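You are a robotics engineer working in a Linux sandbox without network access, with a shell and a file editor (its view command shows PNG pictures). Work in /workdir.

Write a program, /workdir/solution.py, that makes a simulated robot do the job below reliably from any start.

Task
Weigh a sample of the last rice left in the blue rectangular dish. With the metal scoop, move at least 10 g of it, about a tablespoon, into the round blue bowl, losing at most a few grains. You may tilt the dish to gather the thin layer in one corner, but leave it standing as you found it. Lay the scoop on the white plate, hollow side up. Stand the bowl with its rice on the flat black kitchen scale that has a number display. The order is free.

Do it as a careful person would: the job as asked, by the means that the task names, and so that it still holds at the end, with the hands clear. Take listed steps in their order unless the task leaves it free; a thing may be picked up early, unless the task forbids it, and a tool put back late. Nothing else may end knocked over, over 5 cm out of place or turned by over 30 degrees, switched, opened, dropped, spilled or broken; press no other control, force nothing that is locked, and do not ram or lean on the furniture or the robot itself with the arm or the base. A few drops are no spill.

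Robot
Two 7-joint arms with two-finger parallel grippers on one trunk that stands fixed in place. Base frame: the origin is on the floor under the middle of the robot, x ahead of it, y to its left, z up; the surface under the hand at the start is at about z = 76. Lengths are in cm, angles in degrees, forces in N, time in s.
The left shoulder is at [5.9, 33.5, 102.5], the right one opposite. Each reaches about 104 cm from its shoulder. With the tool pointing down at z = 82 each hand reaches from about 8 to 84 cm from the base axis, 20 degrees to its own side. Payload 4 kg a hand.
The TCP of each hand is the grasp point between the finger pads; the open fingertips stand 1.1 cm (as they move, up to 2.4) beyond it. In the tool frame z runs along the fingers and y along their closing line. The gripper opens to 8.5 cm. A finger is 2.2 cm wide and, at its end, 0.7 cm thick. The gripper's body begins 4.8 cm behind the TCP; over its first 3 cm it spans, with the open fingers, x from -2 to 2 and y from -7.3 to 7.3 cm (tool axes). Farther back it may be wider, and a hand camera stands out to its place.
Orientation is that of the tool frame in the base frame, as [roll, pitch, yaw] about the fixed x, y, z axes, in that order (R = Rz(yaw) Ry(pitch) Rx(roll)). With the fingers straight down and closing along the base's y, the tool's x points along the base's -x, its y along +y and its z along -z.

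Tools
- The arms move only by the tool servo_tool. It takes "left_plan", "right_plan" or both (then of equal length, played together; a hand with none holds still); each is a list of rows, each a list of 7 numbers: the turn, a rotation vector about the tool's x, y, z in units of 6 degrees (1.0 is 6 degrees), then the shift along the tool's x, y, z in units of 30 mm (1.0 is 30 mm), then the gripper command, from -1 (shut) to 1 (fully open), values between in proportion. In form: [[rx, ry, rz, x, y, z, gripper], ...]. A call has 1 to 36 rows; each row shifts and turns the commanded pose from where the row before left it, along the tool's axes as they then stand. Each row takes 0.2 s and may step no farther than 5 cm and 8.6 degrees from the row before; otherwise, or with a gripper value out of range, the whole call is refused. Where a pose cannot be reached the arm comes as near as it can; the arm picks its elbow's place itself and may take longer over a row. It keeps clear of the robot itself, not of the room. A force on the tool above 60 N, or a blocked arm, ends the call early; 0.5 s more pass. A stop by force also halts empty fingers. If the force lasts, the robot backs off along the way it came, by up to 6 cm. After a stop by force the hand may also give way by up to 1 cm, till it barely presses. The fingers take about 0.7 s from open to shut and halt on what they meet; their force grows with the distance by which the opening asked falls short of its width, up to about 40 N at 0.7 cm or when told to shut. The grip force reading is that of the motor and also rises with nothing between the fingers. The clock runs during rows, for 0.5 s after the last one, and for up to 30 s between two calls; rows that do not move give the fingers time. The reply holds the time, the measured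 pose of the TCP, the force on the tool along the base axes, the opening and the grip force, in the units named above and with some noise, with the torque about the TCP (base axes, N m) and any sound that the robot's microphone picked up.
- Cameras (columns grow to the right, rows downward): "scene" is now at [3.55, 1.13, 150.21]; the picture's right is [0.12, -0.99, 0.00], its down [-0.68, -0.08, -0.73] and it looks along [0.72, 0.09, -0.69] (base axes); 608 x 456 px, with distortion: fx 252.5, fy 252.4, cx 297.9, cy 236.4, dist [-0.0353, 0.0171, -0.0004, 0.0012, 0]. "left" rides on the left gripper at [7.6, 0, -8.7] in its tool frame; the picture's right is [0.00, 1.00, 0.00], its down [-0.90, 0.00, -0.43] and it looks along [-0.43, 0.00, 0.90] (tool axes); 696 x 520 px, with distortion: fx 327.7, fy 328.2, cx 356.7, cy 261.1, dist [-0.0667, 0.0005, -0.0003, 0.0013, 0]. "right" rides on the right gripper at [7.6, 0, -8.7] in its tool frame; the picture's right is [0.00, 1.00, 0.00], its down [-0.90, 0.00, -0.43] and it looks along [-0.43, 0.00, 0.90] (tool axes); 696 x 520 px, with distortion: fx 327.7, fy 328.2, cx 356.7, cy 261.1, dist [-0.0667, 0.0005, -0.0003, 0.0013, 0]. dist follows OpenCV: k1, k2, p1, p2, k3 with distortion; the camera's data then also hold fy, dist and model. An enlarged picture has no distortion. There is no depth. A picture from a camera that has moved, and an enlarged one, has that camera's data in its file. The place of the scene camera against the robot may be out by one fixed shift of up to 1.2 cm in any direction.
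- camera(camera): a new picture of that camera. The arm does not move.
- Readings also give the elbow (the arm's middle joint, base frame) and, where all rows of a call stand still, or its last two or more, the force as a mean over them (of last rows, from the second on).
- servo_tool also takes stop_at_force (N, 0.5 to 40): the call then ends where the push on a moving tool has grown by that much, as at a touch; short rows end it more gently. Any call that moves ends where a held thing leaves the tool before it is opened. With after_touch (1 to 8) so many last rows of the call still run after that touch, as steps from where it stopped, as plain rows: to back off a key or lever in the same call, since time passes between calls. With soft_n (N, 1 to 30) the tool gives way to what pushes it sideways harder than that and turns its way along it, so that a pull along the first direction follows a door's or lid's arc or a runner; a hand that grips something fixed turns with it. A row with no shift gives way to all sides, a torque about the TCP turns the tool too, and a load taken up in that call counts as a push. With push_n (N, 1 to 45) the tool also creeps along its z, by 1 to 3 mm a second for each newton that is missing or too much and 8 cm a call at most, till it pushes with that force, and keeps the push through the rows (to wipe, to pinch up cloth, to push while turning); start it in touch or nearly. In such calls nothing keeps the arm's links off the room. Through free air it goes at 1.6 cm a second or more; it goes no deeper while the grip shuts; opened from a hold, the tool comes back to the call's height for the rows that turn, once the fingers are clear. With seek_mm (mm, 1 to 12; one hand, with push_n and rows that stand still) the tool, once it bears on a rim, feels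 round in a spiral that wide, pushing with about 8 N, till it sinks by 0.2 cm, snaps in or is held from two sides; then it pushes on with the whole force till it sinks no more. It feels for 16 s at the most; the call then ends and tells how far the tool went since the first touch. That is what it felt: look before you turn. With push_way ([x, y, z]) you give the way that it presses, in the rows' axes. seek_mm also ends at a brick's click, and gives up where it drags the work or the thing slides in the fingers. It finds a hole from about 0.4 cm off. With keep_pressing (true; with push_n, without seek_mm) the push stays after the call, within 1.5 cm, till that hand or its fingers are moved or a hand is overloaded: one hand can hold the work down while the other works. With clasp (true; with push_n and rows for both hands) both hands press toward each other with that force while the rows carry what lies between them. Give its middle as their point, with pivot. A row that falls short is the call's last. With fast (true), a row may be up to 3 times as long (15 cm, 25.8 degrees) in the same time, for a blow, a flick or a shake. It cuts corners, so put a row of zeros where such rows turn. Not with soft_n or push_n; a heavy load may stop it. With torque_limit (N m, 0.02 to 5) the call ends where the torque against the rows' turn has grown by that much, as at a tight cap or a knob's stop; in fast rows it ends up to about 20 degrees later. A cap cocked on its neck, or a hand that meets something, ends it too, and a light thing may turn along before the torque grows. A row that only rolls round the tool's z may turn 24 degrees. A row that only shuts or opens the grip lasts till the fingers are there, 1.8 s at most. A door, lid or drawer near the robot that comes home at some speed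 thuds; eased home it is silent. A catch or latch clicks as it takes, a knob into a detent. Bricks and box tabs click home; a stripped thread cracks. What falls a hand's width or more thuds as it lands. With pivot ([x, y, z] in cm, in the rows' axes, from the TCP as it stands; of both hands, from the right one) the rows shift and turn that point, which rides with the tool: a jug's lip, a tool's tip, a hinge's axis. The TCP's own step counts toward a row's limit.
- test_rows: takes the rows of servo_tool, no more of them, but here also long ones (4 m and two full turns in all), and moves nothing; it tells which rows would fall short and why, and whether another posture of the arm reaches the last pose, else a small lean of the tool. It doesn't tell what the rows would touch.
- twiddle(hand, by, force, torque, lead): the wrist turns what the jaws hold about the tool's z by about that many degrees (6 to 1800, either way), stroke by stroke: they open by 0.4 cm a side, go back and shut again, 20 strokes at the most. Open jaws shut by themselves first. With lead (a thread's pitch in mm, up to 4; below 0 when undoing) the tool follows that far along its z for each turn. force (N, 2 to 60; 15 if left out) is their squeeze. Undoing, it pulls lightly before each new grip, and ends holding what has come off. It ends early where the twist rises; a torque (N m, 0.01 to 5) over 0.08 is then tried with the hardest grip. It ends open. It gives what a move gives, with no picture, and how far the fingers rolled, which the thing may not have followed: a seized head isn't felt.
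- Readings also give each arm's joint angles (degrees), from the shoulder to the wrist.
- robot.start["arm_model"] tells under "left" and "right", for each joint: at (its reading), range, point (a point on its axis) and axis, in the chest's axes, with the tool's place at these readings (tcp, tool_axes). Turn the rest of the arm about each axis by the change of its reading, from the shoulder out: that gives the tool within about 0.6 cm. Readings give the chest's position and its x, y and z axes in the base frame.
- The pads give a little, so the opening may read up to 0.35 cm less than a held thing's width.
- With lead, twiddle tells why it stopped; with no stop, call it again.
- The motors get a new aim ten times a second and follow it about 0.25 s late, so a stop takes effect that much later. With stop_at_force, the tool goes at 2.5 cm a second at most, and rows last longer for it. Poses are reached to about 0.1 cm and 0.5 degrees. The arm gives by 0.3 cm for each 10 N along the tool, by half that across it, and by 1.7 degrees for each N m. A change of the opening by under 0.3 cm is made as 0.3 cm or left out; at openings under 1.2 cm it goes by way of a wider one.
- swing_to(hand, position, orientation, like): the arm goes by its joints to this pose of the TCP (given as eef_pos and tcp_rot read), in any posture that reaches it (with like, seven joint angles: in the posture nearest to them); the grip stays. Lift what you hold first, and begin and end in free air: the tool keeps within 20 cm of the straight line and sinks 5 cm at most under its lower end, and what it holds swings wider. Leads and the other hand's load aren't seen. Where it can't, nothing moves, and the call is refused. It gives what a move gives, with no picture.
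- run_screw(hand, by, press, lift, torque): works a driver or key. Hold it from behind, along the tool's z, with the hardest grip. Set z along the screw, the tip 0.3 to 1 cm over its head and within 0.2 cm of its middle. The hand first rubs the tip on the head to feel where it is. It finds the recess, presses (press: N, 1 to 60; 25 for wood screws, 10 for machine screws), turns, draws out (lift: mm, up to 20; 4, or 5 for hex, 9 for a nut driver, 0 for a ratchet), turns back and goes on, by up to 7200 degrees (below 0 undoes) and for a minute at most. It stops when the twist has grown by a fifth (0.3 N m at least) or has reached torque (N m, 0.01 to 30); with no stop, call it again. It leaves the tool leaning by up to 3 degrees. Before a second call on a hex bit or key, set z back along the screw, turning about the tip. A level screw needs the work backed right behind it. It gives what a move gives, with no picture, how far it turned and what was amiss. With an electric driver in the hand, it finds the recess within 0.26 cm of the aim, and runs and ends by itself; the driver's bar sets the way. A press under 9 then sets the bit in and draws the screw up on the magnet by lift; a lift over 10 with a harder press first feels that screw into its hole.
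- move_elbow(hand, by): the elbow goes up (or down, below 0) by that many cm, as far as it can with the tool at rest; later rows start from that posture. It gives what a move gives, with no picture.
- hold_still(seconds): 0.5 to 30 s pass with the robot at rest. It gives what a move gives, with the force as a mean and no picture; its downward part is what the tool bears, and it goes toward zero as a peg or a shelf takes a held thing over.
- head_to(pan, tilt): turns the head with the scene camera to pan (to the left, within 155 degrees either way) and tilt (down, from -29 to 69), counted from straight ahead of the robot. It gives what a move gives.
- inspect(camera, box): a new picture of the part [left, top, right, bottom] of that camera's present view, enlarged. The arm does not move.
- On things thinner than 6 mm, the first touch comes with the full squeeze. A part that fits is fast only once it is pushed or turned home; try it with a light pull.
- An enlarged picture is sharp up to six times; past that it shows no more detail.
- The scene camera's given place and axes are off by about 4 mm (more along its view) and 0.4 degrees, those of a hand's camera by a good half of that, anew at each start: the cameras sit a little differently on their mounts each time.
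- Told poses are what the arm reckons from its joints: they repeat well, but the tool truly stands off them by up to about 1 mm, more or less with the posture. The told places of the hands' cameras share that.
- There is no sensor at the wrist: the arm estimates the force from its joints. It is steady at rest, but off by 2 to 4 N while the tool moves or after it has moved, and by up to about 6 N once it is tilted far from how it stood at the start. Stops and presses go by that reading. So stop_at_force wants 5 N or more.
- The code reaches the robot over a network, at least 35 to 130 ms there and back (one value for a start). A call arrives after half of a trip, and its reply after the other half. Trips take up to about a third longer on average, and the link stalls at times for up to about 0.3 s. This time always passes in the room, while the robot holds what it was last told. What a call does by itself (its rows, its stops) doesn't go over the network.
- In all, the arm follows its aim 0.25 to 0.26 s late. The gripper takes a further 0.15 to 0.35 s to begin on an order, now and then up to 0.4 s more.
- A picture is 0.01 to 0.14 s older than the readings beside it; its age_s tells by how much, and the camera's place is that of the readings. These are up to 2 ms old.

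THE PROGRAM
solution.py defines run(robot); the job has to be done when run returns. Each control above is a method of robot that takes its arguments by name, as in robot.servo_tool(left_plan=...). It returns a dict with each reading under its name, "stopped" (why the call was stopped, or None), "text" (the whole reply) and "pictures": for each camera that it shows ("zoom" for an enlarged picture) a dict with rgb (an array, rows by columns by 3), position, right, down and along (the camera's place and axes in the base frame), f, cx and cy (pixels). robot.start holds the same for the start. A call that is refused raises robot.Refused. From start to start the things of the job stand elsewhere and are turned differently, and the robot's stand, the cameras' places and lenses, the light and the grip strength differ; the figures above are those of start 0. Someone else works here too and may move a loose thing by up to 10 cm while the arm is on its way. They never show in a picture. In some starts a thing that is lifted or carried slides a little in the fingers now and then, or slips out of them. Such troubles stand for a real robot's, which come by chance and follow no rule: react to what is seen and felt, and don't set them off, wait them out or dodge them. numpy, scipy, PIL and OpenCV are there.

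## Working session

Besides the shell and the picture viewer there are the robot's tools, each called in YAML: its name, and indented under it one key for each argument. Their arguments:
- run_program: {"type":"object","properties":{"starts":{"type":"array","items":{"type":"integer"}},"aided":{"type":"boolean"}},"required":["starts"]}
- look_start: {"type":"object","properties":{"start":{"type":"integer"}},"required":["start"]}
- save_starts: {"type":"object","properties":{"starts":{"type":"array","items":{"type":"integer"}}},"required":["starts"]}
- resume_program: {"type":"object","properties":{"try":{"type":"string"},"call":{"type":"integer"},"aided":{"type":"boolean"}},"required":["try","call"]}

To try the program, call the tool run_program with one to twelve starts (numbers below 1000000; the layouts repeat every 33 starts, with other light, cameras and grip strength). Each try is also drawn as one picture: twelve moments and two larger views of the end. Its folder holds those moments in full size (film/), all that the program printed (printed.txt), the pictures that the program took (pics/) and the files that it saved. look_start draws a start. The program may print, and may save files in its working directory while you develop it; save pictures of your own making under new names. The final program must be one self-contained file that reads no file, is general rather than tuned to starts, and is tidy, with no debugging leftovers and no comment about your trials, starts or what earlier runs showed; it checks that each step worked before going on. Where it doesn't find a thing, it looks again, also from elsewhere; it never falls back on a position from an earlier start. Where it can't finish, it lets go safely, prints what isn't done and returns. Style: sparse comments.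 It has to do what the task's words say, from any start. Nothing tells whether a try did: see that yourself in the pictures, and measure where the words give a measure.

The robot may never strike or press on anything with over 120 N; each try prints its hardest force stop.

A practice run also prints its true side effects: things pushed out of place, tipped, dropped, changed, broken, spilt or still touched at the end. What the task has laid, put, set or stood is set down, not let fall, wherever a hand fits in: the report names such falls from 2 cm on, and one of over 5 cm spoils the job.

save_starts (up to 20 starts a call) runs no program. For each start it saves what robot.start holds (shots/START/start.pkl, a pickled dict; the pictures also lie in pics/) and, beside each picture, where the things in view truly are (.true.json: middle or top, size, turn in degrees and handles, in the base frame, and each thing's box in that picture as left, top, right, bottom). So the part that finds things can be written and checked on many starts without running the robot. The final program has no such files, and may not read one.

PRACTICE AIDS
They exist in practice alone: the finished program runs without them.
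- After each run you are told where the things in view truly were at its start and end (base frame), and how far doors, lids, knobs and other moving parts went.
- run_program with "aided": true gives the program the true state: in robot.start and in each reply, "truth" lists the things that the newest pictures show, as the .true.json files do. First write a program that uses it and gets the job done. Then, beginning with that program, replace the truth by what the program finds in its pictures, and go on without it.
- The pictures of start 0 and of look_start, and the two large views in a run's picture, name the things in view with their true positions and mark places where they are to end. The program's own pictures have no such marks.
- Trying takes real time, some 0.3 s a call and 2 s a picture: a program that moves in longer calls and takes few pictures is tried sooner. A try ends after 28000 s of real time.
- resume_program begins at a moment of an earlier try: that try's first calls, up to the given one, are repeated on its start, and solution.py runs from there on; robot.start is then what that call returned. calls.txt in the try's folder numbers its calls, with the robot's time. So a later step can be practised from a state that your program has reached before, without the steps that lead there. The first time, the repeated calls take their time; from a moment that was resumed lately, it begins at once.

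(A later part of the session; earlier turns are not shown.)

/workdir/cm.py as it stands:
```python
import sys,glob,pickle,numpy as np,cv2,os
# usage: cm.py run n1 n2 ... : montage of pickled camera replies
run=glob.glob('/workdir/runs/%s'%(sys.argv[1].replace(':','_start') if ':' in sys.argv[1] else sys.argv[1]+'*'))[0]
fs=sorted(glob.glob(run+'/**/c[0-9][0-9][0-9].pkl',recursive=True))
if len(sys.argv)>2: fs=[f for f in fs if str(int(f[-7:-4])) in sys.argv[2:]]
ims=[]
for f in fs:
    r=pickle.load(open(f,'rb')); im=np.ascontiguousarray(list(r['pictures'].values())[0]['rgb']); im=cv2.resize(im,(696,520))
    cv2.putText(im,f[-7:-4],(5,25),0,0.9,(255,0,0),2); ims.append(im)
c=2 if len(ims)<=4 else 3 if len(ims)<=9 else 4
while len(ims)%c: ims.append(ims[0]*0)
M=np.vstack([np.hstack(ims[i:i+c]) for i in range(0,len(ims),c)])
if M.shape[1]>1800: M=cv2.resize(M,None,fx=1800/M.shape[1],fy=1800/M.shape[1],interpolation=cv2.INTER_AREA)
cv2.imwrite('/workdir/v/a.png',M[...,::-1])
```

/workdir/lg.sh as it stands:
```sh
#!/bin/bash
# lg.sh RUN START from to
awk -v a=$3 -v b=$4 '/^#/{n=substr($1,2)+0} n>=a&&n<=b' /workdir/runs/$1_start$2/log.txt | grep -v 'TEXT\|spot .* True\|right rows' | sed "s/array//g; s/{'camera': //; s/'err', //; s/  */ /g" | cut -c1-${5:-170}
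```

View /workdir/v/a.png

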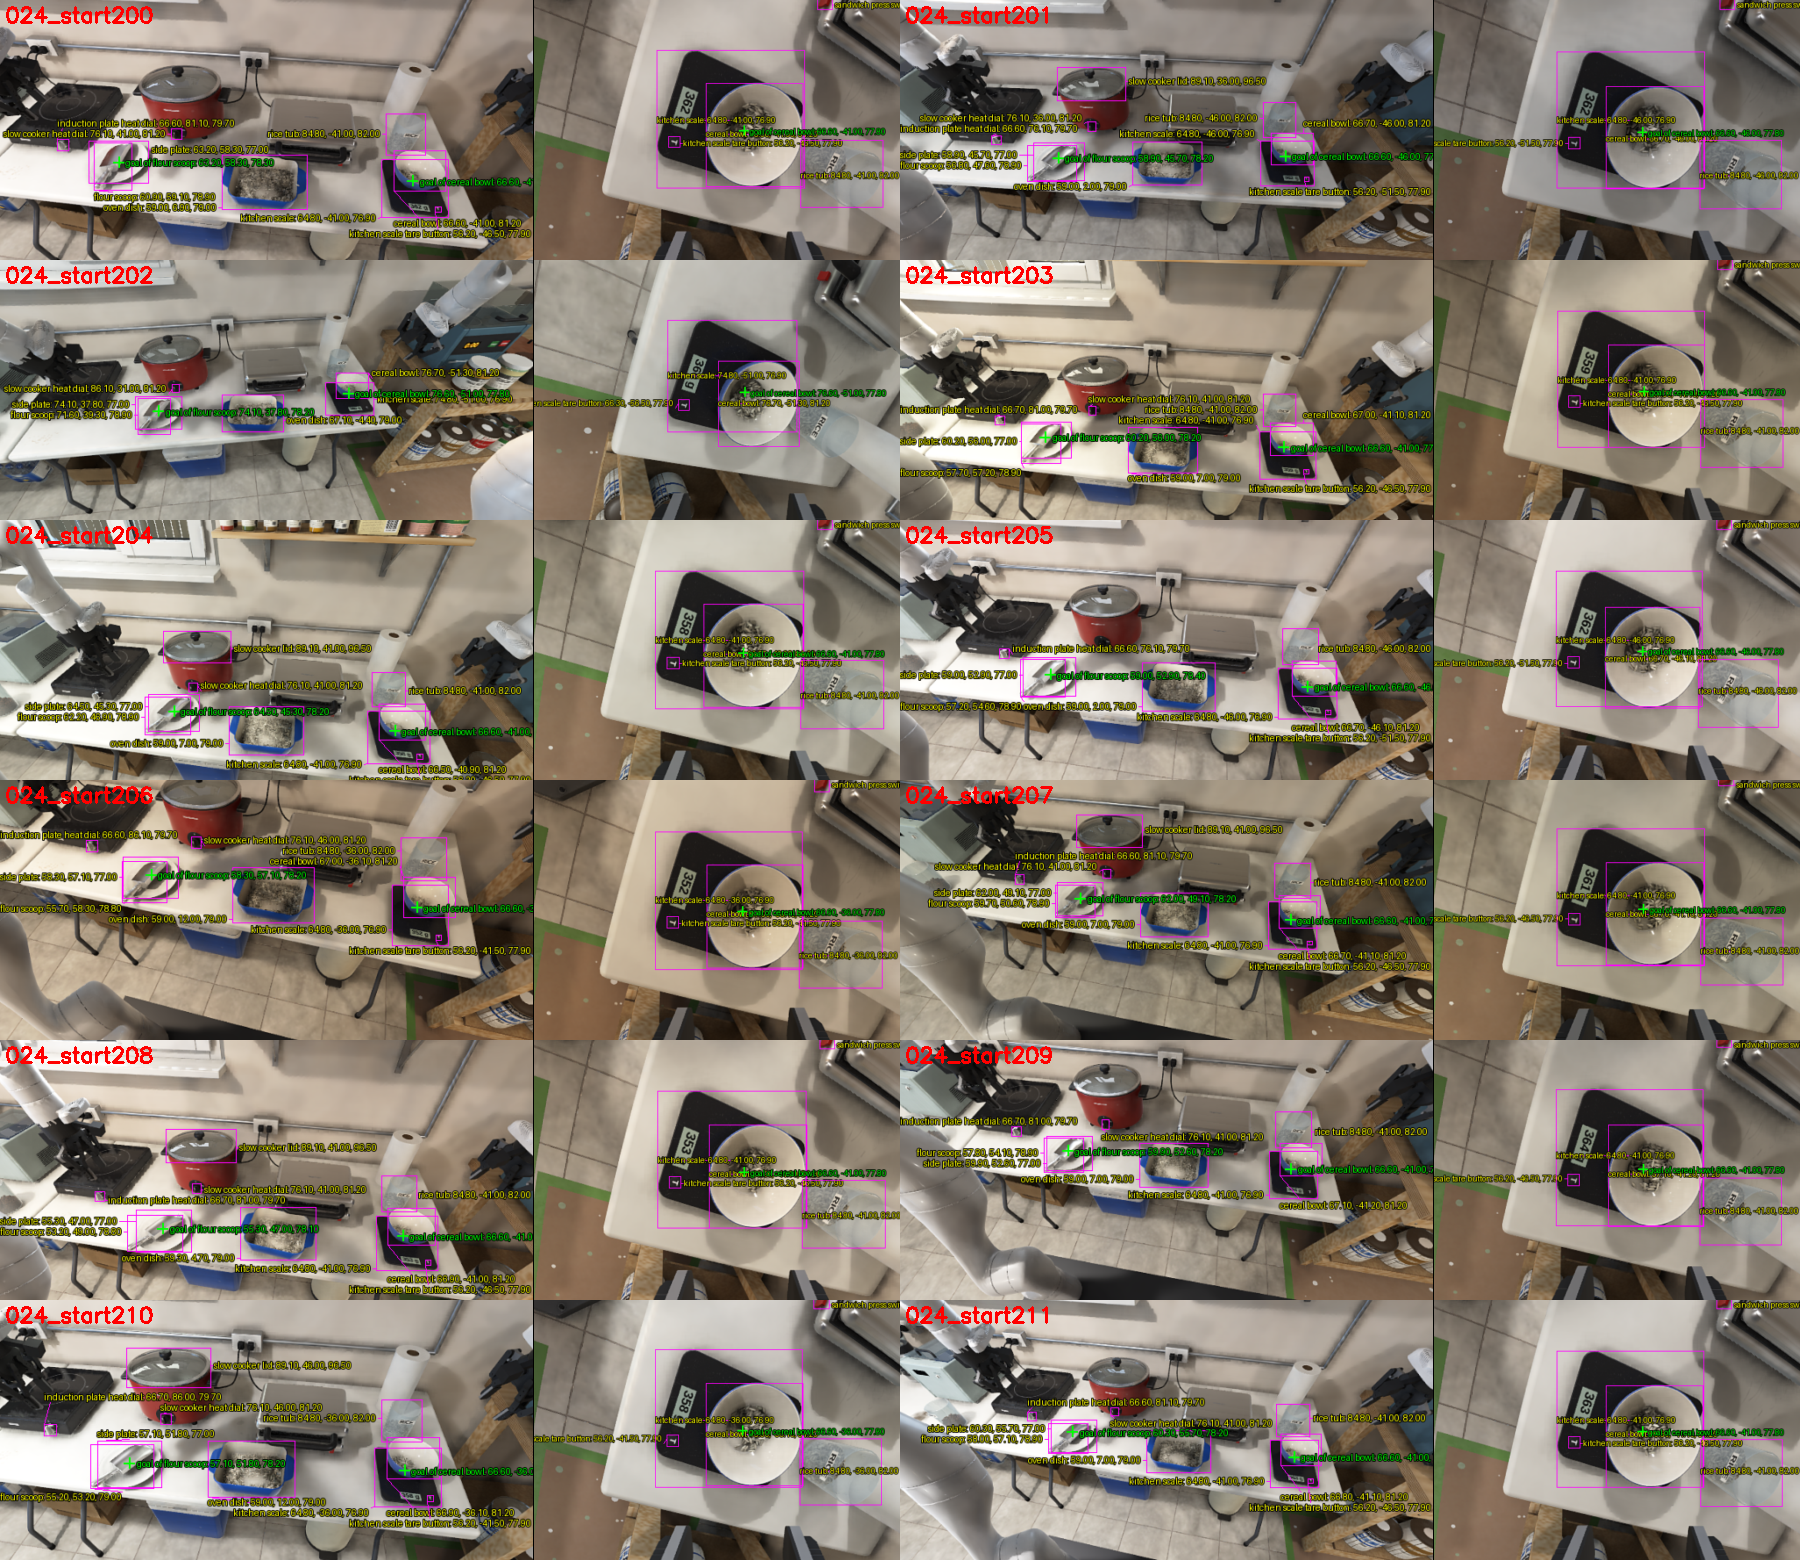

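```bash
cd /workdir && for s in 200 202 204 205 208; do echo "== $s"; grep -E "^#.* left rows" runs/024_start$s/log.txt | sed -E 's/^#([0-9]+) t=[0-9.]+ (\S*) left.* op ([0-9.]+) ([0-9.]+) .*/\1:\3/' | awk -F: '{if($2!=p)printf "%s ",$0; p=$2}'; echo; grep -c "reseat/set_fingers" runs/024_start$s/log.txt;  grep -m1 -E "shut_on_handle" runs/024_start$s/log.txt | grep -o "op [0-9. ]*"; done; ./lg.sh 024 202 7 30 | cut -c1-160; python3 cm.py 024:202 12 18 63 68; cp v/a.png v/b.png
```

```text
== 200
5:4.93 8:1.73 14:4.9 19:1.91 21:1.84 41:1.76 48:3.38 50:1.91 54:1.8 61:3.35 63:1.91 73:1.87 85:4.9 
2
op 1.73 45.2 
== 202
5:4.93 8:2.05 11:1.96 16:1.72 24:3.43 26:2.09 30:2.05 46:2.0 50:1.96 56:4.93 
1
op 2.05 18.9 
== 204
5:4.91 8:2.08 14:2.03 20:2.0 33:1.79 37:1.77 44:3.43 46:1.92 48:0.0 50:4.89 59:1.95 61:1.92 67:4.89 
1
op 2.08 38.6 
== 205
5:4.93 8:1.93 20:1.89 23:1.85 33:1.78 37:1.75 43:1.71 44:3.43 46:1.89 48:0.0 50:4.83 54:4.87 56:4.83 58:4.87 59:1.89 67:4.87 
1
op 1.93 36.7 
== 208
5:4.91 8:2.18 10:0.0 12:4.91 24:2.07 26:0.0 28:4.88 37:1.95 44:1.91 57:1.83 70:1.79 77:3.39 79:1.95 87:4.91 
1
op 2.18 36.0 
#7 t=31.5 left rows=4 [64.75, 16.97, 78.58] F [-1.3, 1.2, -2.1] op 4.93 0.0 [35, 52, 14, 119, -20, -39, -9] 
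#8 t=33.4 shut_on_handle/set_fingers left rows=1 [64.74, 16.97, 78.6] F [-1.3, 0.8, -1.8] op 2.05 18.9 [35, 52, 14, 119, -20, -39, -9] 
#9 look_past_scoop 'left'}
 held 0.88 [0.05 0.2 0.02] [3.2 0.9 0.7] lip [81.16 16.7 75.71] (([ 0.04, -0.02, -0.15]), ([ 0.05, -0.02, 0. ]), [70.0, 17.1, 78.1])
 grain 0.9
#10 t=35.5 left rows=5 [65.01, 16.86, 91.64] F [-0.5, 2.3, -3.3] op 2.05 19.2 [42, 33, 24, 118, -25, -18, 0] 
#11 t=39.0 left rows=14 [68.78, 9.58, 97.49] F [0.9, 1.5, -2.1] op 1.96 19.2 [-5, 51, -34, 52, 0, 69, 90] 
#12 look_past_scoop 'left'}
 held 0.69 [-0.94 -0. 0.15] [-11.9 14.6 0.8] lip [67.01 -0.79 85.61] (([-0.52, -0.14, 1.37]), ([0.14, 0.13, 1.11]), [69.1, 6.5, 92.9])
 grain 7.7
 find dish 0.88 seen 0.64 [67.4 -4.29] 82 (([0.3 , 0.11]), 82.0, 0)
#13 t=41.8 left rows=3 [68.36, 8.88, 97.07] F [0.4, 1.2, -3.0] op 1.96 18.9 [-18, 54, -45, 66, -9, 54, 109] 
#14 look_past_scoop 'left'}
 held 0.75 [ 0.01 0.02 -0.06] [ 0.6 -0.3 0. ] lip [67.07 -4.22 88.26] (([-0.74, 0.27, 1.2 ]), ([0.03, 0.37, 1.03]), [69.0, 4.7, 93.6])
 grain 6.5
 find dish 0.87 seen 0.62 [67.43 -4.32] 83 (([0.33, 0.08]), 82.0, 0)
#15 t=43.7 left rows=3 [68.42, 8.58, 91.28] F [0.7, 0.1, -1.3] op 1.96 19.0 [-5, 51, -33, 66, 1, 52, 100] 
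#16 t=48.8 left rows=22 [67.47, 2.59, 85.64] F [0.7, 1.0, -4.4] op 1.72 20.0 [-21, 75, -57, 72, -10, 39, 121] 
#17 t=50.7 left rows=6 [67.76, 3.24, 93.1] F [0.9, 1.8, -3.5] op 1.72 20.1 [-21, 68, -58, 70, -11, 44, 115] 
#18 look_past_scoop 'left'}
 held 0.64 [ 0.39 -0.19 -0.57] [ 7.6 -2.2 6.7] lip [ 67.94 -12.34 88.32] (([-0.13, 0.31, 0.01]), ([-0.63, 0.33, 0.53]), [68.0, -1.8, 91.6])
 grain 4.9
#19 t=53.3 left rows=2 [67.73, 3.26, 97.98] F [-0.8, 0.4, -3.7] op 1.72 19.3 [-21, 63, -57, 68, -13, 48, 112] 
#20 t=54.5 left rows=3 [67.87, 2.84, 98.21] F [0.4, 0.3, -2.8] op 1.72 19.7 [-10, 60, -47, 53, -8, 65, 98] 
#21 look_past_scoop 'left'}
 held 0.78 [ 0.08 -0. -0.06] [-0.5 -0.5 0.2] lip [ 66.58 -11.48 90.36] (([-0.06, 0.26, 0.13]), ([-0.56, 0.21, 0.63]), [67.6, -1.8, 95.6])
 grain 5.5
 find dish 0.52 seen 0.21 [67.45 -4.3 ] 83 (([0.35, 0.1 ]), 82.0, 0)
 spot dish False 
#22 t=56.6 left rows=4 [68.01, 2.8, 91.13] F [1.0, 0.0, -2.3] op 1.72 19.6 [-11, 65, -47, 58, -7, 58, 102] 
#23 t=60.5 left rows=10 [67.98, 2.8, 83.65] F [-1.2, 2.1, 3.2] op 1.72 19.5 [-11, 71, -46, 60, -6, 52, 107] 
#24 t=62.1 reseat/set_fingers left rows=1 [67.99, 2.81, 83.65] F [-0.2, 1.2, -1.9] op 3.43 0.1 [-11, 71, -46, 60, -6, 53, 107] 
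#25 t=63.7 left rows=5 [67.88, 3.55, 82.36] F [1.7, 1.0, -2.1] op 3.43 0.0 [-4, 68, -37, 53, -4, 60, 90] 
#26 t=65.0 shut_on_handle/set_fingers left rows=1 [67.86, 3.52, 82.35] F [1.6, 1.1, -2.4] op 2.09 18.0 [-4, 68, -37, 53, -4, 60, 90] 
#27 look_past_scoop 'left'}
 held 0.79 [0.09 0.16 0.02] [-13.2 -3.2 -0.1] lip [ 65.59 -12.18 77.1 ] (([ 0.12, -0.06, -0.04]), ([ 0.32, -0.01, 0.02]), [67.4, -1.7, 81.2])
 grain 10.2
#28 t=67.1 left rows=5 [68.14, 3.5, 95.27] F [0.9, 1.2, -2.7] op 2.09 18.4 [-2, 60, -37, 44, -5, 74, 82] 
#29 look_past_scoop 'left'}
 held 0.93 [ 0.02 -0.01 -0.12] [ 0.4 -0.4 0.4] lip [ 66. -12.24 89.96] (([ 0.14, -0.1 , -0.21]), ([ 0.19, -0.04, -0.16]), [67.7, -1.7, 94.2])
 grain 10.0
#30 t=71.2 left rows=15 [57.49, -19.76, 93.32] F [-0.4, 1.3, -1.8] op 2.05 19.1 [48, 40, 4, 84, -7, 13, 24] 
```

View /workdir/v/b.png

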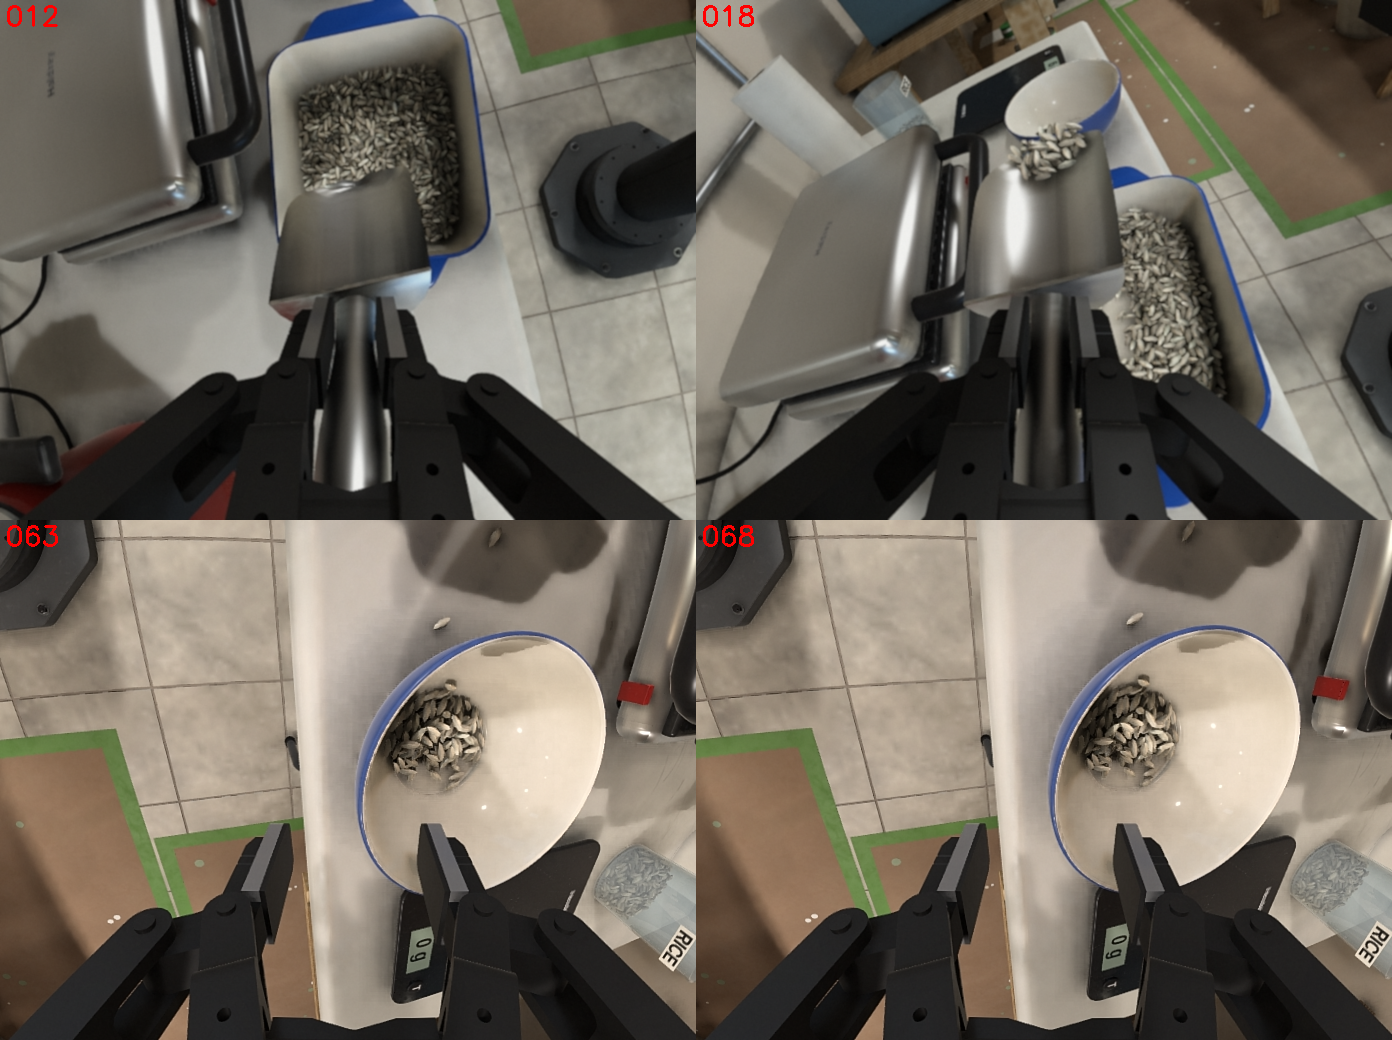

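```bash
cd /workdir && cat build.sh && wc -l p_*.py && cat p_head.py p_things.py
```

```text
#!/bin/bash
cd /workdir; cat p_head.py p_things.py p_see.py p_move.py p_job.py > solution.py
if [ "$1" = dev ]; then cat p_dev.py >> solution.py; [ -n "$2" ] && cat $2 >> solution.py; fi
python3 -m py_compile solution.py && wc -l solution.py
   68 p_dev.py
   94 p_head.py
  714 p_job.py
  185 p_move.py
  264 p_see.py
   68 p_things.py
 1393 total
"""Scoop a sample of rice from the dish into the bowl, lay the scoop on the plate, stand the bowl on the scale.

Units are cm and degrees; poses are 4x4 matrices in the base frame.
"""
from collections import namedtuple
from contextlib import suppress

import cv2
import numpy as np
from numpy.linalg import inv, norm
from scipy.interpolate import CubicSpline
from scipy.optimize import least_squares
from scipy.spatial.transform import Rotation

TABLE = 76.0
UP = np.array([0.0, 0.0, 1.0])


# ---------------------------------------------------------------- geometry

def turn(axis, degrees):
    T = np.eye(4)
    i = "xyz".index(axis)
    j, k = (i + 1) % 3, (i + 2) % 3
    T[j, j] = T[k, k] = np.cos(np.radians(degrees))
    T[k, j] = np.sin(np.radians(degrees))
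    T[j, k] = -T[k, j]
    return T


def shift(x, y, z):
    T = np.eye(4)
    T[:3, 3] = x, y, z
    return T


def frame_of(origin, axes):
    T = shift(*origin)
    T[:3, :3] = np.transpose(axes)
    return T


def motion(v):
    T = shift(*v[:3])
    T[:3, :3] = Rotation.from_rotvec(np.radians(v[3:])).as_matrix()
    return T


def apply(T, points):
    return np.asarray(points, float) @ T[:3, :3].T + T[:3, 3]


def standing(x, y, yaw=0.0):
    return shift(x, y, TABLE) @ turn("z", yaw)


def yaw_of(T):
    return np.degrees(np.arctan2(T[1, 0], T[0, 0]))


def level(T):
    return standing(*T[:2, 3], yaw_of(T))


def wrap(degrees):
    return (degrees + 180) % 360 - 180


def apart(A, B):
    """Distance and angle between two poses."""
    cos = (np.trace(A[:3, :3].T @ B[:3, :3]) - 1) / 2
    return norm(A[:3, 3] - B[:3, 3]), np.degrees(np.arccos(np.clip(cos, -1, 1)))


def resample(points, step):
    points = np.asarray(points, float)
    s = np.r_[0, np.cumsum(norm(np.diff(points, axis=0), axis=1))]
    at = np.linspace(0, s[-1], max(3, int(s[-1] / step) + 1))
    return np.stack([np.interp(at, s, c) for c in points.T], 1)


def rounded_box(half_x, half_y, radius, z, step=0.7):
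    corners = []
    for k, (sx, sy) in enumerate([(1, 1), (-1, 1), (-1, -1), (1, -1)]):
        a = np.radians(90 * k + np.linspace(0, 90, 12))
        corners.append(np.c_[sx * (half_x - radius) + radius * np.cos(a),
                             sy * (half_y - radius) + radius * np.sin(a), np.full(12, z)])
    return resample(np.vstack(corners + [corners[0][:1]]), step)


def ring(radius, z):
    return rounded_box(radius, radius, radius, z, 0.5)


# ---------------------------------------------------------------- the things

# curves(eye) gives the outlines as seen from that point, each with the sign of the step in `channel`
# from its left to its right side (0: either). `contrast` is the step that counts as a full edge, `rough`
# the outline's error, `rests` the poses in which the thing lies on the table and `slack` how far they may
# be off. `tones` lists sets of points that have to look white (True) or dark (False), and possible(pose)
# rules out poses that the thing cannot have.
Thing = namedtuple("Thing", "name curves channel contrast rough height yaws enough slack tones rests possible",
                   defaults=[(1, 1, 0, 0, 0, 5), [], [np.eye(4)], lambda pose: True])

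DISH_RIM = rounded_box(10.15, 8.62, 3.1, 6.0)
DISH_EAR = resample([(10.8, -5.1, 5.8), (12.3, -4.2, 5.8), (12.85, -3.4, 5.8), (13.0, -2.5, 5.8),
                     (13.0, 2.5, 5.8), (12.85, 3.4, 5.8), (12.3, 4.2, 5.8), (10.8, 5.1, 5.8)], 0.7)
DISH_CURVES = [(DISH_RIM, 1), (DISH_EAR, -1), (DISH_EAR * [-1, -1, 1], -1)]
BOWL_CURVES = [(ring(7.3, 6.8), 1)]
RIM = shift(-7.1, 0, 5.7)
PLATE_CURVES = [(ring(9.9, 2.0), -1)]
PLATE_TONES = [(np.vstack([ring(radius, 1.5) for radius in (4, 6, 8)]), True), (ring(13, 0), True)]
SCALE_CURVES = [(rounded_box(11.0, 8.5, 2.0, 1.8), 1), (rounded_box(1.2, 3.0, 0.1, 1.8, 0.5) + [-8.6, 0, 0], -1)]
HALF_BAR = np.array([(5.5, 11.9, 8.5), (2.0, 11.8, 8.5), (0.5, 11.1, 8.5), (-0.7, 9.7, 8.5), (-1.1, 7.9, 8.5)])
BAR_CURVES = [(resample(np.r_[HALF_BAR, (HALF_BAR * [1, -1, 1])[::-1]], 0.6), 1),
              (resample([(1.1, -7.5, 8.5), (1.1, 7.5, 8.5)], 0.9), 1)]
BAR_TONES = [(np.vstack([resample([(1.5, y, 8.5), (5, y, 8.5)], 0.5) for y in (-10.6, 10.6)]), False)]

# Scoop frame: origin under the back plate, x toward the lip, z out of the hollow.
LIP = np.array([13.4, 0.0, 0.0])
PINCH = shift(-2.4, 0, 2.1)
LYING = [shift(0, 0, 0.03) @ turn("x", roll) for roll in (-10, 10)]
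HALF_RIM = np.array([(13.35, 0, 0.14), (13.27, 0.8, 0.31), (13.02, 1.5, 0.59), (12.9, 2.1, 0.99), (12.2, 2.83, 1.46),
                     (11, 3.52, 2.11), (9.5, 3.71, 2.74), (8, 3.77, 3.16), (6, 3.76, 3.35), (3, 3.7, 3.35),
                     (0, 3.51, 3.37)])
SCOOP_RIM = resample(CubicSpline(np.arange(21), np.r_[(HALF_RIM * [1, -1, 1])[::-1], HALF_RIM[1:]],
                                 bc_type="natural")(np.linspace(0, 20, 81)), 0.5)
SCOOP_BACK = resample([(0.1, 3.2, 3.37), (0.1, -3.2, 3.37)], 0.4)
HANDLE_X = np.linspace(-0.8, -7.7, 15)
HANDLE_AXIS = np.c_[HANDLE_X, 0 * HANDLE_X, 1.88 - 0.09 * HANDLE_X]
HANDLE_RADIUS = np.interp(-HANDLE_X, [0, 1, 2.5, 4, 5.5, 7, 8], [0.99, 0.79, 0.81, 0.97, 1.09, 1.11, 1.0])[:, None]


def scoop_curves(eye):
    side = np.cross([1, 0, -0.09], HANDLE_AXIS - eye)
    side /= norm(side, axis=1)[:, None]
    back = np.cross(HANDLE_AXIS[-1] - eye, side[-1])
    back *= -np.sign(back[0]) / norm(back)
    a = np.radians(np.linspace(-60, 60, 5))[:, None]
    end = HANDLE_AXIS[-1] + HANDLE_RADIUS[-1] * (np.cos(a) * back + np.sin(a) * side[-1])
    return [(SCOOP_RIM, 0), (SCOOP_BACK, 0), (HANDLE_AXIS + side * HANDLE_RADIUS, 0),
            (HANDLE_AXIS - side * HANDLE_RADIUS, 0), (end, 0)]


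DISH = Thing("dish", lambda eye: DISH_CURVES, "dark blue", 0.15, 0.15, 6.0, range(0, 180, 4), 0.62)
BOWL = Thing("bowl", lambda eye: BOWL_CURVES, "dark blue", 0.12, 0.2, 6.8, [0], 0.68, (1, 1, 0, 0, 0, 0))
PLATE = Thing("plate", lambda eye: PLATE_CURVES, "crisp", 0.02, 0.2, 2.0, [0], 0.57, (1, 1, 0, 0, 0, 0), PLATE_TONES)
SCALE = Thing("scale", lambda eye: SCALE_CURVES, "light", 0.35, 0.15, 1.8, range(0, 360, 4), 0.6)
SCOOP = Thing("scoop", scoop_curves, "light", 0.1, 0.06, 2.6, range(0, 360, 4), 0.68, (1, 1, 0, 4, 0, 5),
              [(rounded_box(13.5, 6.5, 5, 1) + [2.5, 0, 0], True)], LYING)
BAR = Thing("sandwich press handle", lambda eye: BAR_CURVES, "light", 0.25, 0.15, 8.5, range(-40, 41, 4), 0.6,
            tones=BAR_TONES)

# How the bowl and the scoop may lie when they do not rest on the bare table.
ASKEW = {
    BOWL.name: [BOWL._replace(height=6.8 + z, rests=[shift(0, 0, z)], slack=(1, 1, 0.7, 8, 8, 0)) for z in (0.6, 1.8)],
    SCOOP.name: [SCOOP._replace(height=2.6 + z, rests=[shift(0, 0, z) @ turn("y", pitch)], slack=(1, 1, 1, 15, 6, 5),
                                tones=[]) for z, pitch in ((0.4, 0), (4.2, 13), (7, 26), (1.8, -20), (5.5, 0))]}
SCOOP_IN_DISH = SCOOP._replace(slack=(1, 1, 0.3, 8, 3, 5), tones=[],
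                               rests=[shift(0, 0, 3.7) @ turn("y", 12.5) @ turn("x", roll) for roll in (0, -12, 12)])
```

```bash
cd /workdir && cat p_see.py
```

```text
# ---------------------------------------------------------------- seeing

Fit = namedtuple("Fit", "pose score seen")
GRAINY = 0.3


class View:
    """A picture, its camera, and which pixels are not covered by the hand or what it holds."""

    def __init__(self, picture):
        self.rgb = np.asarray(picture["rgb"])
        self.eye = np.array(picture["position"], float)
        self.axes = np.array([picture["right"], picture["down"], picture["along"]], float)
        self.focal = np.array([picture["f"], picture.get("fy", picture["f"])])
        self.centre = np.array([picture["cx"], picture["cy"]])
        self.dist = picture.get("dist", [0] * 5)
        smooth = cv2.GaussianBlur(self.rgb.astype(np.float32), (0, 0), 0.9) + 14
        light = np.log(smooth.mean(2))
        self.channels = {"light": light, "crisp": light - cv2.GaussianBlur(light, (0, 0), 3.5),
                         "dark blue": np.log(smooth[..., 2] / smooth[..., 0]) - 0.6 * light}
        self.whiteness = np.log(smooth.min(2) / np.percentile(smooth[::4, ::4].min(2), 90)).astype(np.float32)
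        self.free = np.zeros(self.rgb.shape[:2], np.float32)
        self.free[4:-4, 4:-4] = 1

    def project(self, points):
        p = (np.asarray(points, float) - self.eye) @ self.axes.T
        depth = np.maximum(p[..., 2], 0.5)
        x, y = p[..., 0] / depth, p[..., 1] / depth
        k1, k2, p1, p2, k3 = self.dist
        r2 = np.minimum(x * x + y * y, 3.0)
        radial = 1 + r2 * (k1 + r2 * (k2 + r2 * k3))
        return np.stack([x * radial + 2 * p1 * x * y + p2 * (r2 + 2 * x * x),
                         y * radial + 2 * p2 * x * y + p1 * (r2 + 2 * y * y)], -1) * self.focal + self.centre

    def hide(self, points, margin=0):
        hull = cv2.convexHull(np.clip(self.project(points), -4000, 4000).astype(np.int32))
        cv2.fillConvexPoly(self.free, hull, 0)
        if margin:
            cv2.polylines(self.free, [hull], True, 0, 2 * margin)

    def hide_glare(self):
        glare = (cv2.blur(self.rgb.min(2), (3, 3)) > 247).astype(np.uint8)
        self.free[cv2.erode(glare, np.ones((9, 9))) > 0] = 0


def sample(image, uv):
    uv = np.asarray(uv, np.float32)
    if uv.ndim == 2:
        return sample(image, uv[None])[0]
    return cv2.remap(image, uv[..., 0], uv[..., 1], cv2.INTER_LINEAR)


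def outline(thing, pose, eye):
    """Points on the thing's outlines, their directions and their signs, in the thing's own frame."""
    curves = thing.curves(apply(inv(pose), eye))
    return (np.vstack([c for c, _ in curves]), np.vstack([np.gradient(c, axis=0) for c, _ in curves]),
            np.concatenate([np.full(len(c), sign) for c, sign in curves]))


def edge_profiles(view, thing, pose, reach):
    """How much each spot within reach pixels across the outline looks like an edge with a smooth side."""
    points, along, sign = outline(thing, pose, view.eye)
    uv = view.project(apply(pose, points))
    tangent = view.project(apply(pose, points + 0.1 * along)) - uv
    tangent /= norm(tangent, axis=1)[:, None] + 1e-9
    normal = np.c_[-tangent[:, 1], tangent[:, 0]]
    offsets = np.arange(-reach - 11.5, reach + 11.51, 0.5)
    across = uv[:, None] + normal[:, None] * offsets[:, None]
    values = np.mean([sample(view.channels[thing.channel], across + k * tangent[:, None]) for k in (-2, 0, 2)], 0)
    step = (values[:, 6:] - values[:, :-6]) / thing.contrast
    rough = cv2.blur(np.abs(step), (15, 1))
    rough = np.minimum(rough[:, 7:-33], rough[:, 33:-7])
    step = np.where(sign[:, None] == 0, np.abs(step), np.maximum(step * sign[:, None], 0))[:, 20:-20]
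    step *= np.clip(0.5 * step / (rough + 1e-6) - 0.8, 0, 1) * (sample(view.free, across[:, 23:-23]) > 0.99)
    return points, uv, normal, offsets[23:-23], step


def judge(view, thing, pose):
    """The share of the visible outline that has an edge right on it."""
    near = max(1, round(thing.rough * view.focal[0] / norm(view.eye - pose[:3, 3])))
    _, uv, _, _, step = edge_profiles(view, thing, pose, near)
    visible = sample(view.free, uv) > 0.99
    hits = np.minimum(step.max(1), 1)[visible].sum()
    return Fit(pose, hits / (0.75 * visible.sum() + 0.25 * len(uv)), visible.mean())


def refine(view, thing, pose, frame, slack, reaches):
    """Move the pose onto the edges; slack is the expected error along and about the axes of frame."""
    slack = np.array(slack, float)
    local = inv(frame) @ pose
    x = np.zeros(6)
    loose = np.flatnonzero(slack)
    for reach in reaches:
        pose = frame @ motion(x) @ local
        points, uv, normal, offsets, step = edge_profiles(view, thing, pose, reach)
        best = ((np.minimum(step, 1) + 0.3 * np.sqrt(step)) * np.exp(-0.5 * (offsets / reach) ** 2)).argmax(1)
        strength = np.clip(step[np.arange(len(best)), best], 0, 1) ** 2
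        moved = [view.project(apply(frame @ motion(x + 0.01 * np.eye(6)[k]) @ local, points)) for k in loose]
        J = np.stack([((m - uv) * normal).sum(1) / 0.01 for m in moved], 1)
        change = np.zeros(len(loose))
        for _ in range(4):
            weight = 0.2 * strength / (1 + ((offsets[best] - J @ change) / max(1.0, 0.3 * reach)) ** 2)
            change = np.linalg.solve((J.T * weight) @ J + np.diag(slack[loose] ** -2),
                                     (J.T * weight) @ offsets[best] - x[loose] / slack[loose] ** 2)
        x[loose] += change
    return judge(view, thing, frame @ motion(x) @ local)


def proposals(view, thing, low, high, count):
    """Likely places on the table within a box: a search of the outline in the picture laid flat."""
    cell, pad, bins = 0.4, 40, 24
    z = TABLE + thing.height
    xs, ys = (np.arange(a - pad * cell, b + (pad + 1) * cell, cell / 2) for a, b in zip(low, high))
    uv = view.project(np.stack(np.broadcast_arrays(xs[:, None], ys[None, :], z), -1))
    flat = sample(view.channels[thing.channel], uv)
    free = cv2.erode(sample(view.free, uv), np.ones((3, 3)))
    gx, gy = (cv2.Sobel(flat, -1, *d) / (4 * thing.contrast) for d in ((0, 1), (1, 0)))
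    size, angle = cv2.cartToPolar(gx, gy)
    size = np.minimum(size, 1) * (free > 0.99)
    direction = np.round(angle * bins / (2 * np.pi)).astype(np.int16) % bins
    maps = np.array([cv2.dilate(size * (direction == k), np.ones((4, 4)))[::2, ::2] for k in range(bins)])
    maps = np.maximum(maps, 0.8 * np.maximum(np.roll(maps, 1, 0), np.roll(maps, -1, 0)))
    if thing.name == SCOOP.name:
        maps = np.maximum(maps, np.roll(maps, bins // 2, 0))
    maps -= maps.mean(0)
    maps[:, free[::2, ::2] < 0.99] = 0.2
    nx, ny = maps.shape[1] - 2 * pad, maps.shape[2] - 2 * pad
    middle = (np.array(low) + high) / 2
    best, best_yaw = np.full((nx, ny), -1.0, np.float32), np.zeros((nx, ny))
    for yaw in thing.yaws:
        pose = standing(*middle, yaw) @ thing.rests[0]
        points, along, sign = (a[::2] for a in outline(thing, pose, view.eye))
        rays = apply(pose, points) - view.eye
        cells = (view.eye[:2] + rays[:, :2] * (z - view.eye[2]) / rays[:, 2:] - middle) / cell
        cells = np.clip(np.round(cells).astype(int) + pad, 0, 2 * pad)
        along = along @ pose[:3, :3].T
        rising = np.arctan2(-along[:, 0], along[:, 1]) + np.pi * (sign < 0)
        total = np.zeros((nx, ny), np.float32)
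        for (i, j), k in zip(cells, np.round(rising * bins / (2 * np.pi)).astype(int) % bins):
            total += maps[k, i:i + nx, j:j + ny]
        best_yaw[total > best] = yaw
        best = np.maximum(best, total)
    found = []
    for _ in range(count):
        i, j = np.unravel_index(best.argmax(), best.shape)
        found.append(standing(low[0] + i * cell, low[1] + j * cell, best_yaw[i, j]))
        best[max(0, i - 2):i + 3, max(0, j - 2):j + 3] = -1
    return found


def best_of(fits):
    return max(fits, key=lambda fit: fit.score)


def fit_on_table(view, thing, guess, reaches=(0.6, 0.45, 0.3, 0.2, 0.1)):
    place = level(guess)
    pixels = view.focal[0] / norm(view.eye - place[:3, 3])
    reaches = [max(2, round(cm * pixels)) for cm in reaches]
    fit = best_of(refine(view, thing, place @ rest, place @ shift(0, 0, 2 + rest[2, 3]), thing.slack, reaches)
                  for rest in thing.rests)
    return fit._replace(score=fit.score * tone_match(view, thing, fit.pose) * thing.possible(fit.pose))


def tone_match(view, thing, pose):
    """Falls from 1 to 0 as more of what should be white looks dark, or the other way round."""
    wrong = [0]
    for points, white in thing.tones:
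        uv = view.project(apply(pose, points))
        seen = sample(view.free, uv) > 0.99
        bright = sample(view.whiteness, uv) > -0.7
        wrong.append(np.count_nonzero(seen & (bright != white)) / (0.7 * seen.sum() + 0.3 * len(seen)))
    return np.clip(1.6 - 2 * max(wrong), 0, 1)


def fit_nearby(view, thing, best):
    """The scoop's shadow and highlights run alongside its true edges, so poses beside a fit are tried too."""
    for sides, angles in (((-2, -1, 0, 1, 2), (-12, -6, 0, 6, 12)), ((-0.4, 0, 0.4), (-3, 0, 3))):
        middle = level(best.pose) @ shift(6, 0, 0)
        nearby = [middle @ shift(0, side, 0) @ turn("z", a) @ shift(-6, 0, 0) for side in sides for a in angles]
        best = best_of([best] + [fit_on_table(view, thing, guess, (0.45, 0.3, 0.2, 0.1)) for guess in nearby])
    return best


def find(view, thing, low, high):
    """The best fit of the thing standing on the table within a box."""
    fits = [fit_on_table(view, thing, guess) for guess in proposals(view, thing, low, high, 8)]
    best = best_of(fits)
    if thing.name != SCOOP.name:
        return best
    rival = best_of([fit for fit in fits if apart(fit.pose, best.pose)[0] > 4] or fits)
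    return best_of(fit_nearby(view, thing, fit) for fit in (best, rival))


def find_in_dish(view, dish):
    """Rice defeats the search above, so every way in which the scoop can lie along the dish is tried."""
    upright = SCOOP_IN_DISH._replace(rests=SCOOP_IN_DISH.rests[:1])
    fits = [fit_on_table(view, upright, dish @ shift(x, y, 0) @ turn("z", yaw), (0.9, 0.6, 0.3))
            for x in (-8, -6.2, -4.4) for y in np.linspace(-6, 6, 11) for yaw in range(-20, 21, 8)]
    fits.sort(key=lambda fit: -fit.score)
    return fit_nearby(view, SCOOP_IN_DISH, best_of(fit_on_table(view, SCOOP_IN_DISH, fit.pose) for fit in fits[:8]))


def box_corners(xs, ys, zs):
    return np.array([(x, y, z) for x in xs for y in ys for z in zs], float)


def hide_fingers(view, tool, opening):
    view.free[-60:] = 0
    half = opening / 2
    tip = 2.4 - 1.3 * (opening / 8.5) ** 2
    for side in (1, -1):
        pad = box_corners((-1.1, 1.1), (half, half + 0.8), [tip])
        joint = box_corners((-1.4, 1.4), (half, half + 1.5), [tip - 4.0])
        link = box_corners((-1.9, 1.9), (half - 0.3, half + 1.5), [tip - 5.2])
        knuckle = box_corners((-1.9, 1.9), (half, half + 3.6), [tip - 6.5])
        body = box_corners((-2.0, 2.0), (0.5, 7.3), [-6.5])
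        for a, b in ((pad, joint), (joint, link), (link, knuckle), (knuckle, body)):
            view.hide(apply(tool, np.vstack([a, b]) * [1, side, 1]), 8)


def varied(pose, pivot, moves):
    return [pose @ pivot @ motion(move) @ inv(pivot) for move in moves]


def fit_held_scoop(view, expected, margin):
    """The scoop at its expected pose, or sagged, twisted or slid in the fingers if that scores a margin better."""
    def settle(pose, moves, reaches):
        return [refine(view, SCOOP, start, start @ PINCH, [0.7, 0.15, 0.5, 6, 6, 1.5], reaches)
                for start in varied(pose, PINCH, moves)]

    likely = [(x, 0, 0, 0, sag, 0) for x in (-1, 0, 1) for sag in range(-18, 31, 6)]
    unlikely = [(x, 0, z, twist, sag, 0) for x, z in ((-1.5, 0), (1.5, 0), (0, -1), (0, 0)) for twist in (-35, 0, 35)
                for sag in range(-21, 36, 7)]
    nudges = [sign * np.array(move) for sign in (-1, 1) for move in
              [(0.4, 0, 0, 0, 0, 0), (0, 0, 0.4, 0, 2, 0), (0, 0, 0, 7, 0, 0), (0, 0, 0, 0, 3, 0)]]
    same, = settle(expected, [np.zeros(6)], (5, 3, 2))
    fits = [same._replace(score=same.score + margin * (same.score > 0.6))]
    for moves, good in ((likely, 0.95), (unlikely, 0.7)):
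        if best_of(fits).score < good:
            best = best_of(settle(expected, moves, (14, 9, 6, 4, 3)))
            for _ in range(2):
                best = best_of([best] + settle(best.pose, nudges, (7, 5, 3, 2)))
            fits.append(best)
    return best_of(fits)


def fit_held_bowl(view, expected):
    moves = [(0, 0, z, roll, sag, 0) for z in (0, -0.8) for roll in (-12, 0, 12) for sag in range(-4, 29, 6)]
    return best_of(refine(view, BOWL, start, start @ RIM, [0.3, 0.7, 0.7, 5, 6, 0], (30, 20, 12, 8, 5, 3))
                   for start in varied(expected, RIM, moves))


def grain_area(view, frame, half_x, half_y, inside):
    """Square cm of grainy texture on the frame's xy plane, counted where inside(x, y) holds."""
    cell = 0.06
    x, y = np.meshgrid(np.arange(-half_x, half_x, cell), np.arange(-half_y, half_y, cell), indexing="ij")
    uv = view.project(apply(frame, np.stack([x, y, 0 * x], -1)))
    flat = cv2.GaussianBlur(sample(view.channels["light"], uv), (0, 0), 1.0)
    gx, gy = (cv2.Sobel(flat, -1, *d) / (8 * cell) for d in ((1, 0), (0, 1)))
    a, b, c = (cv2.GaussianBlur(m, (0, 0), 0.25 / cell) for m in (gx * gx, gx * gy, gy * gy))
    weaker = np.sqrt(np.maximum((a + c) / 2 - np.hypot((a - c) / 2, b), 0))
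    return np.count_nonzero((weaker > GRAINY) & inside(x, y)) * cell ** 2
```

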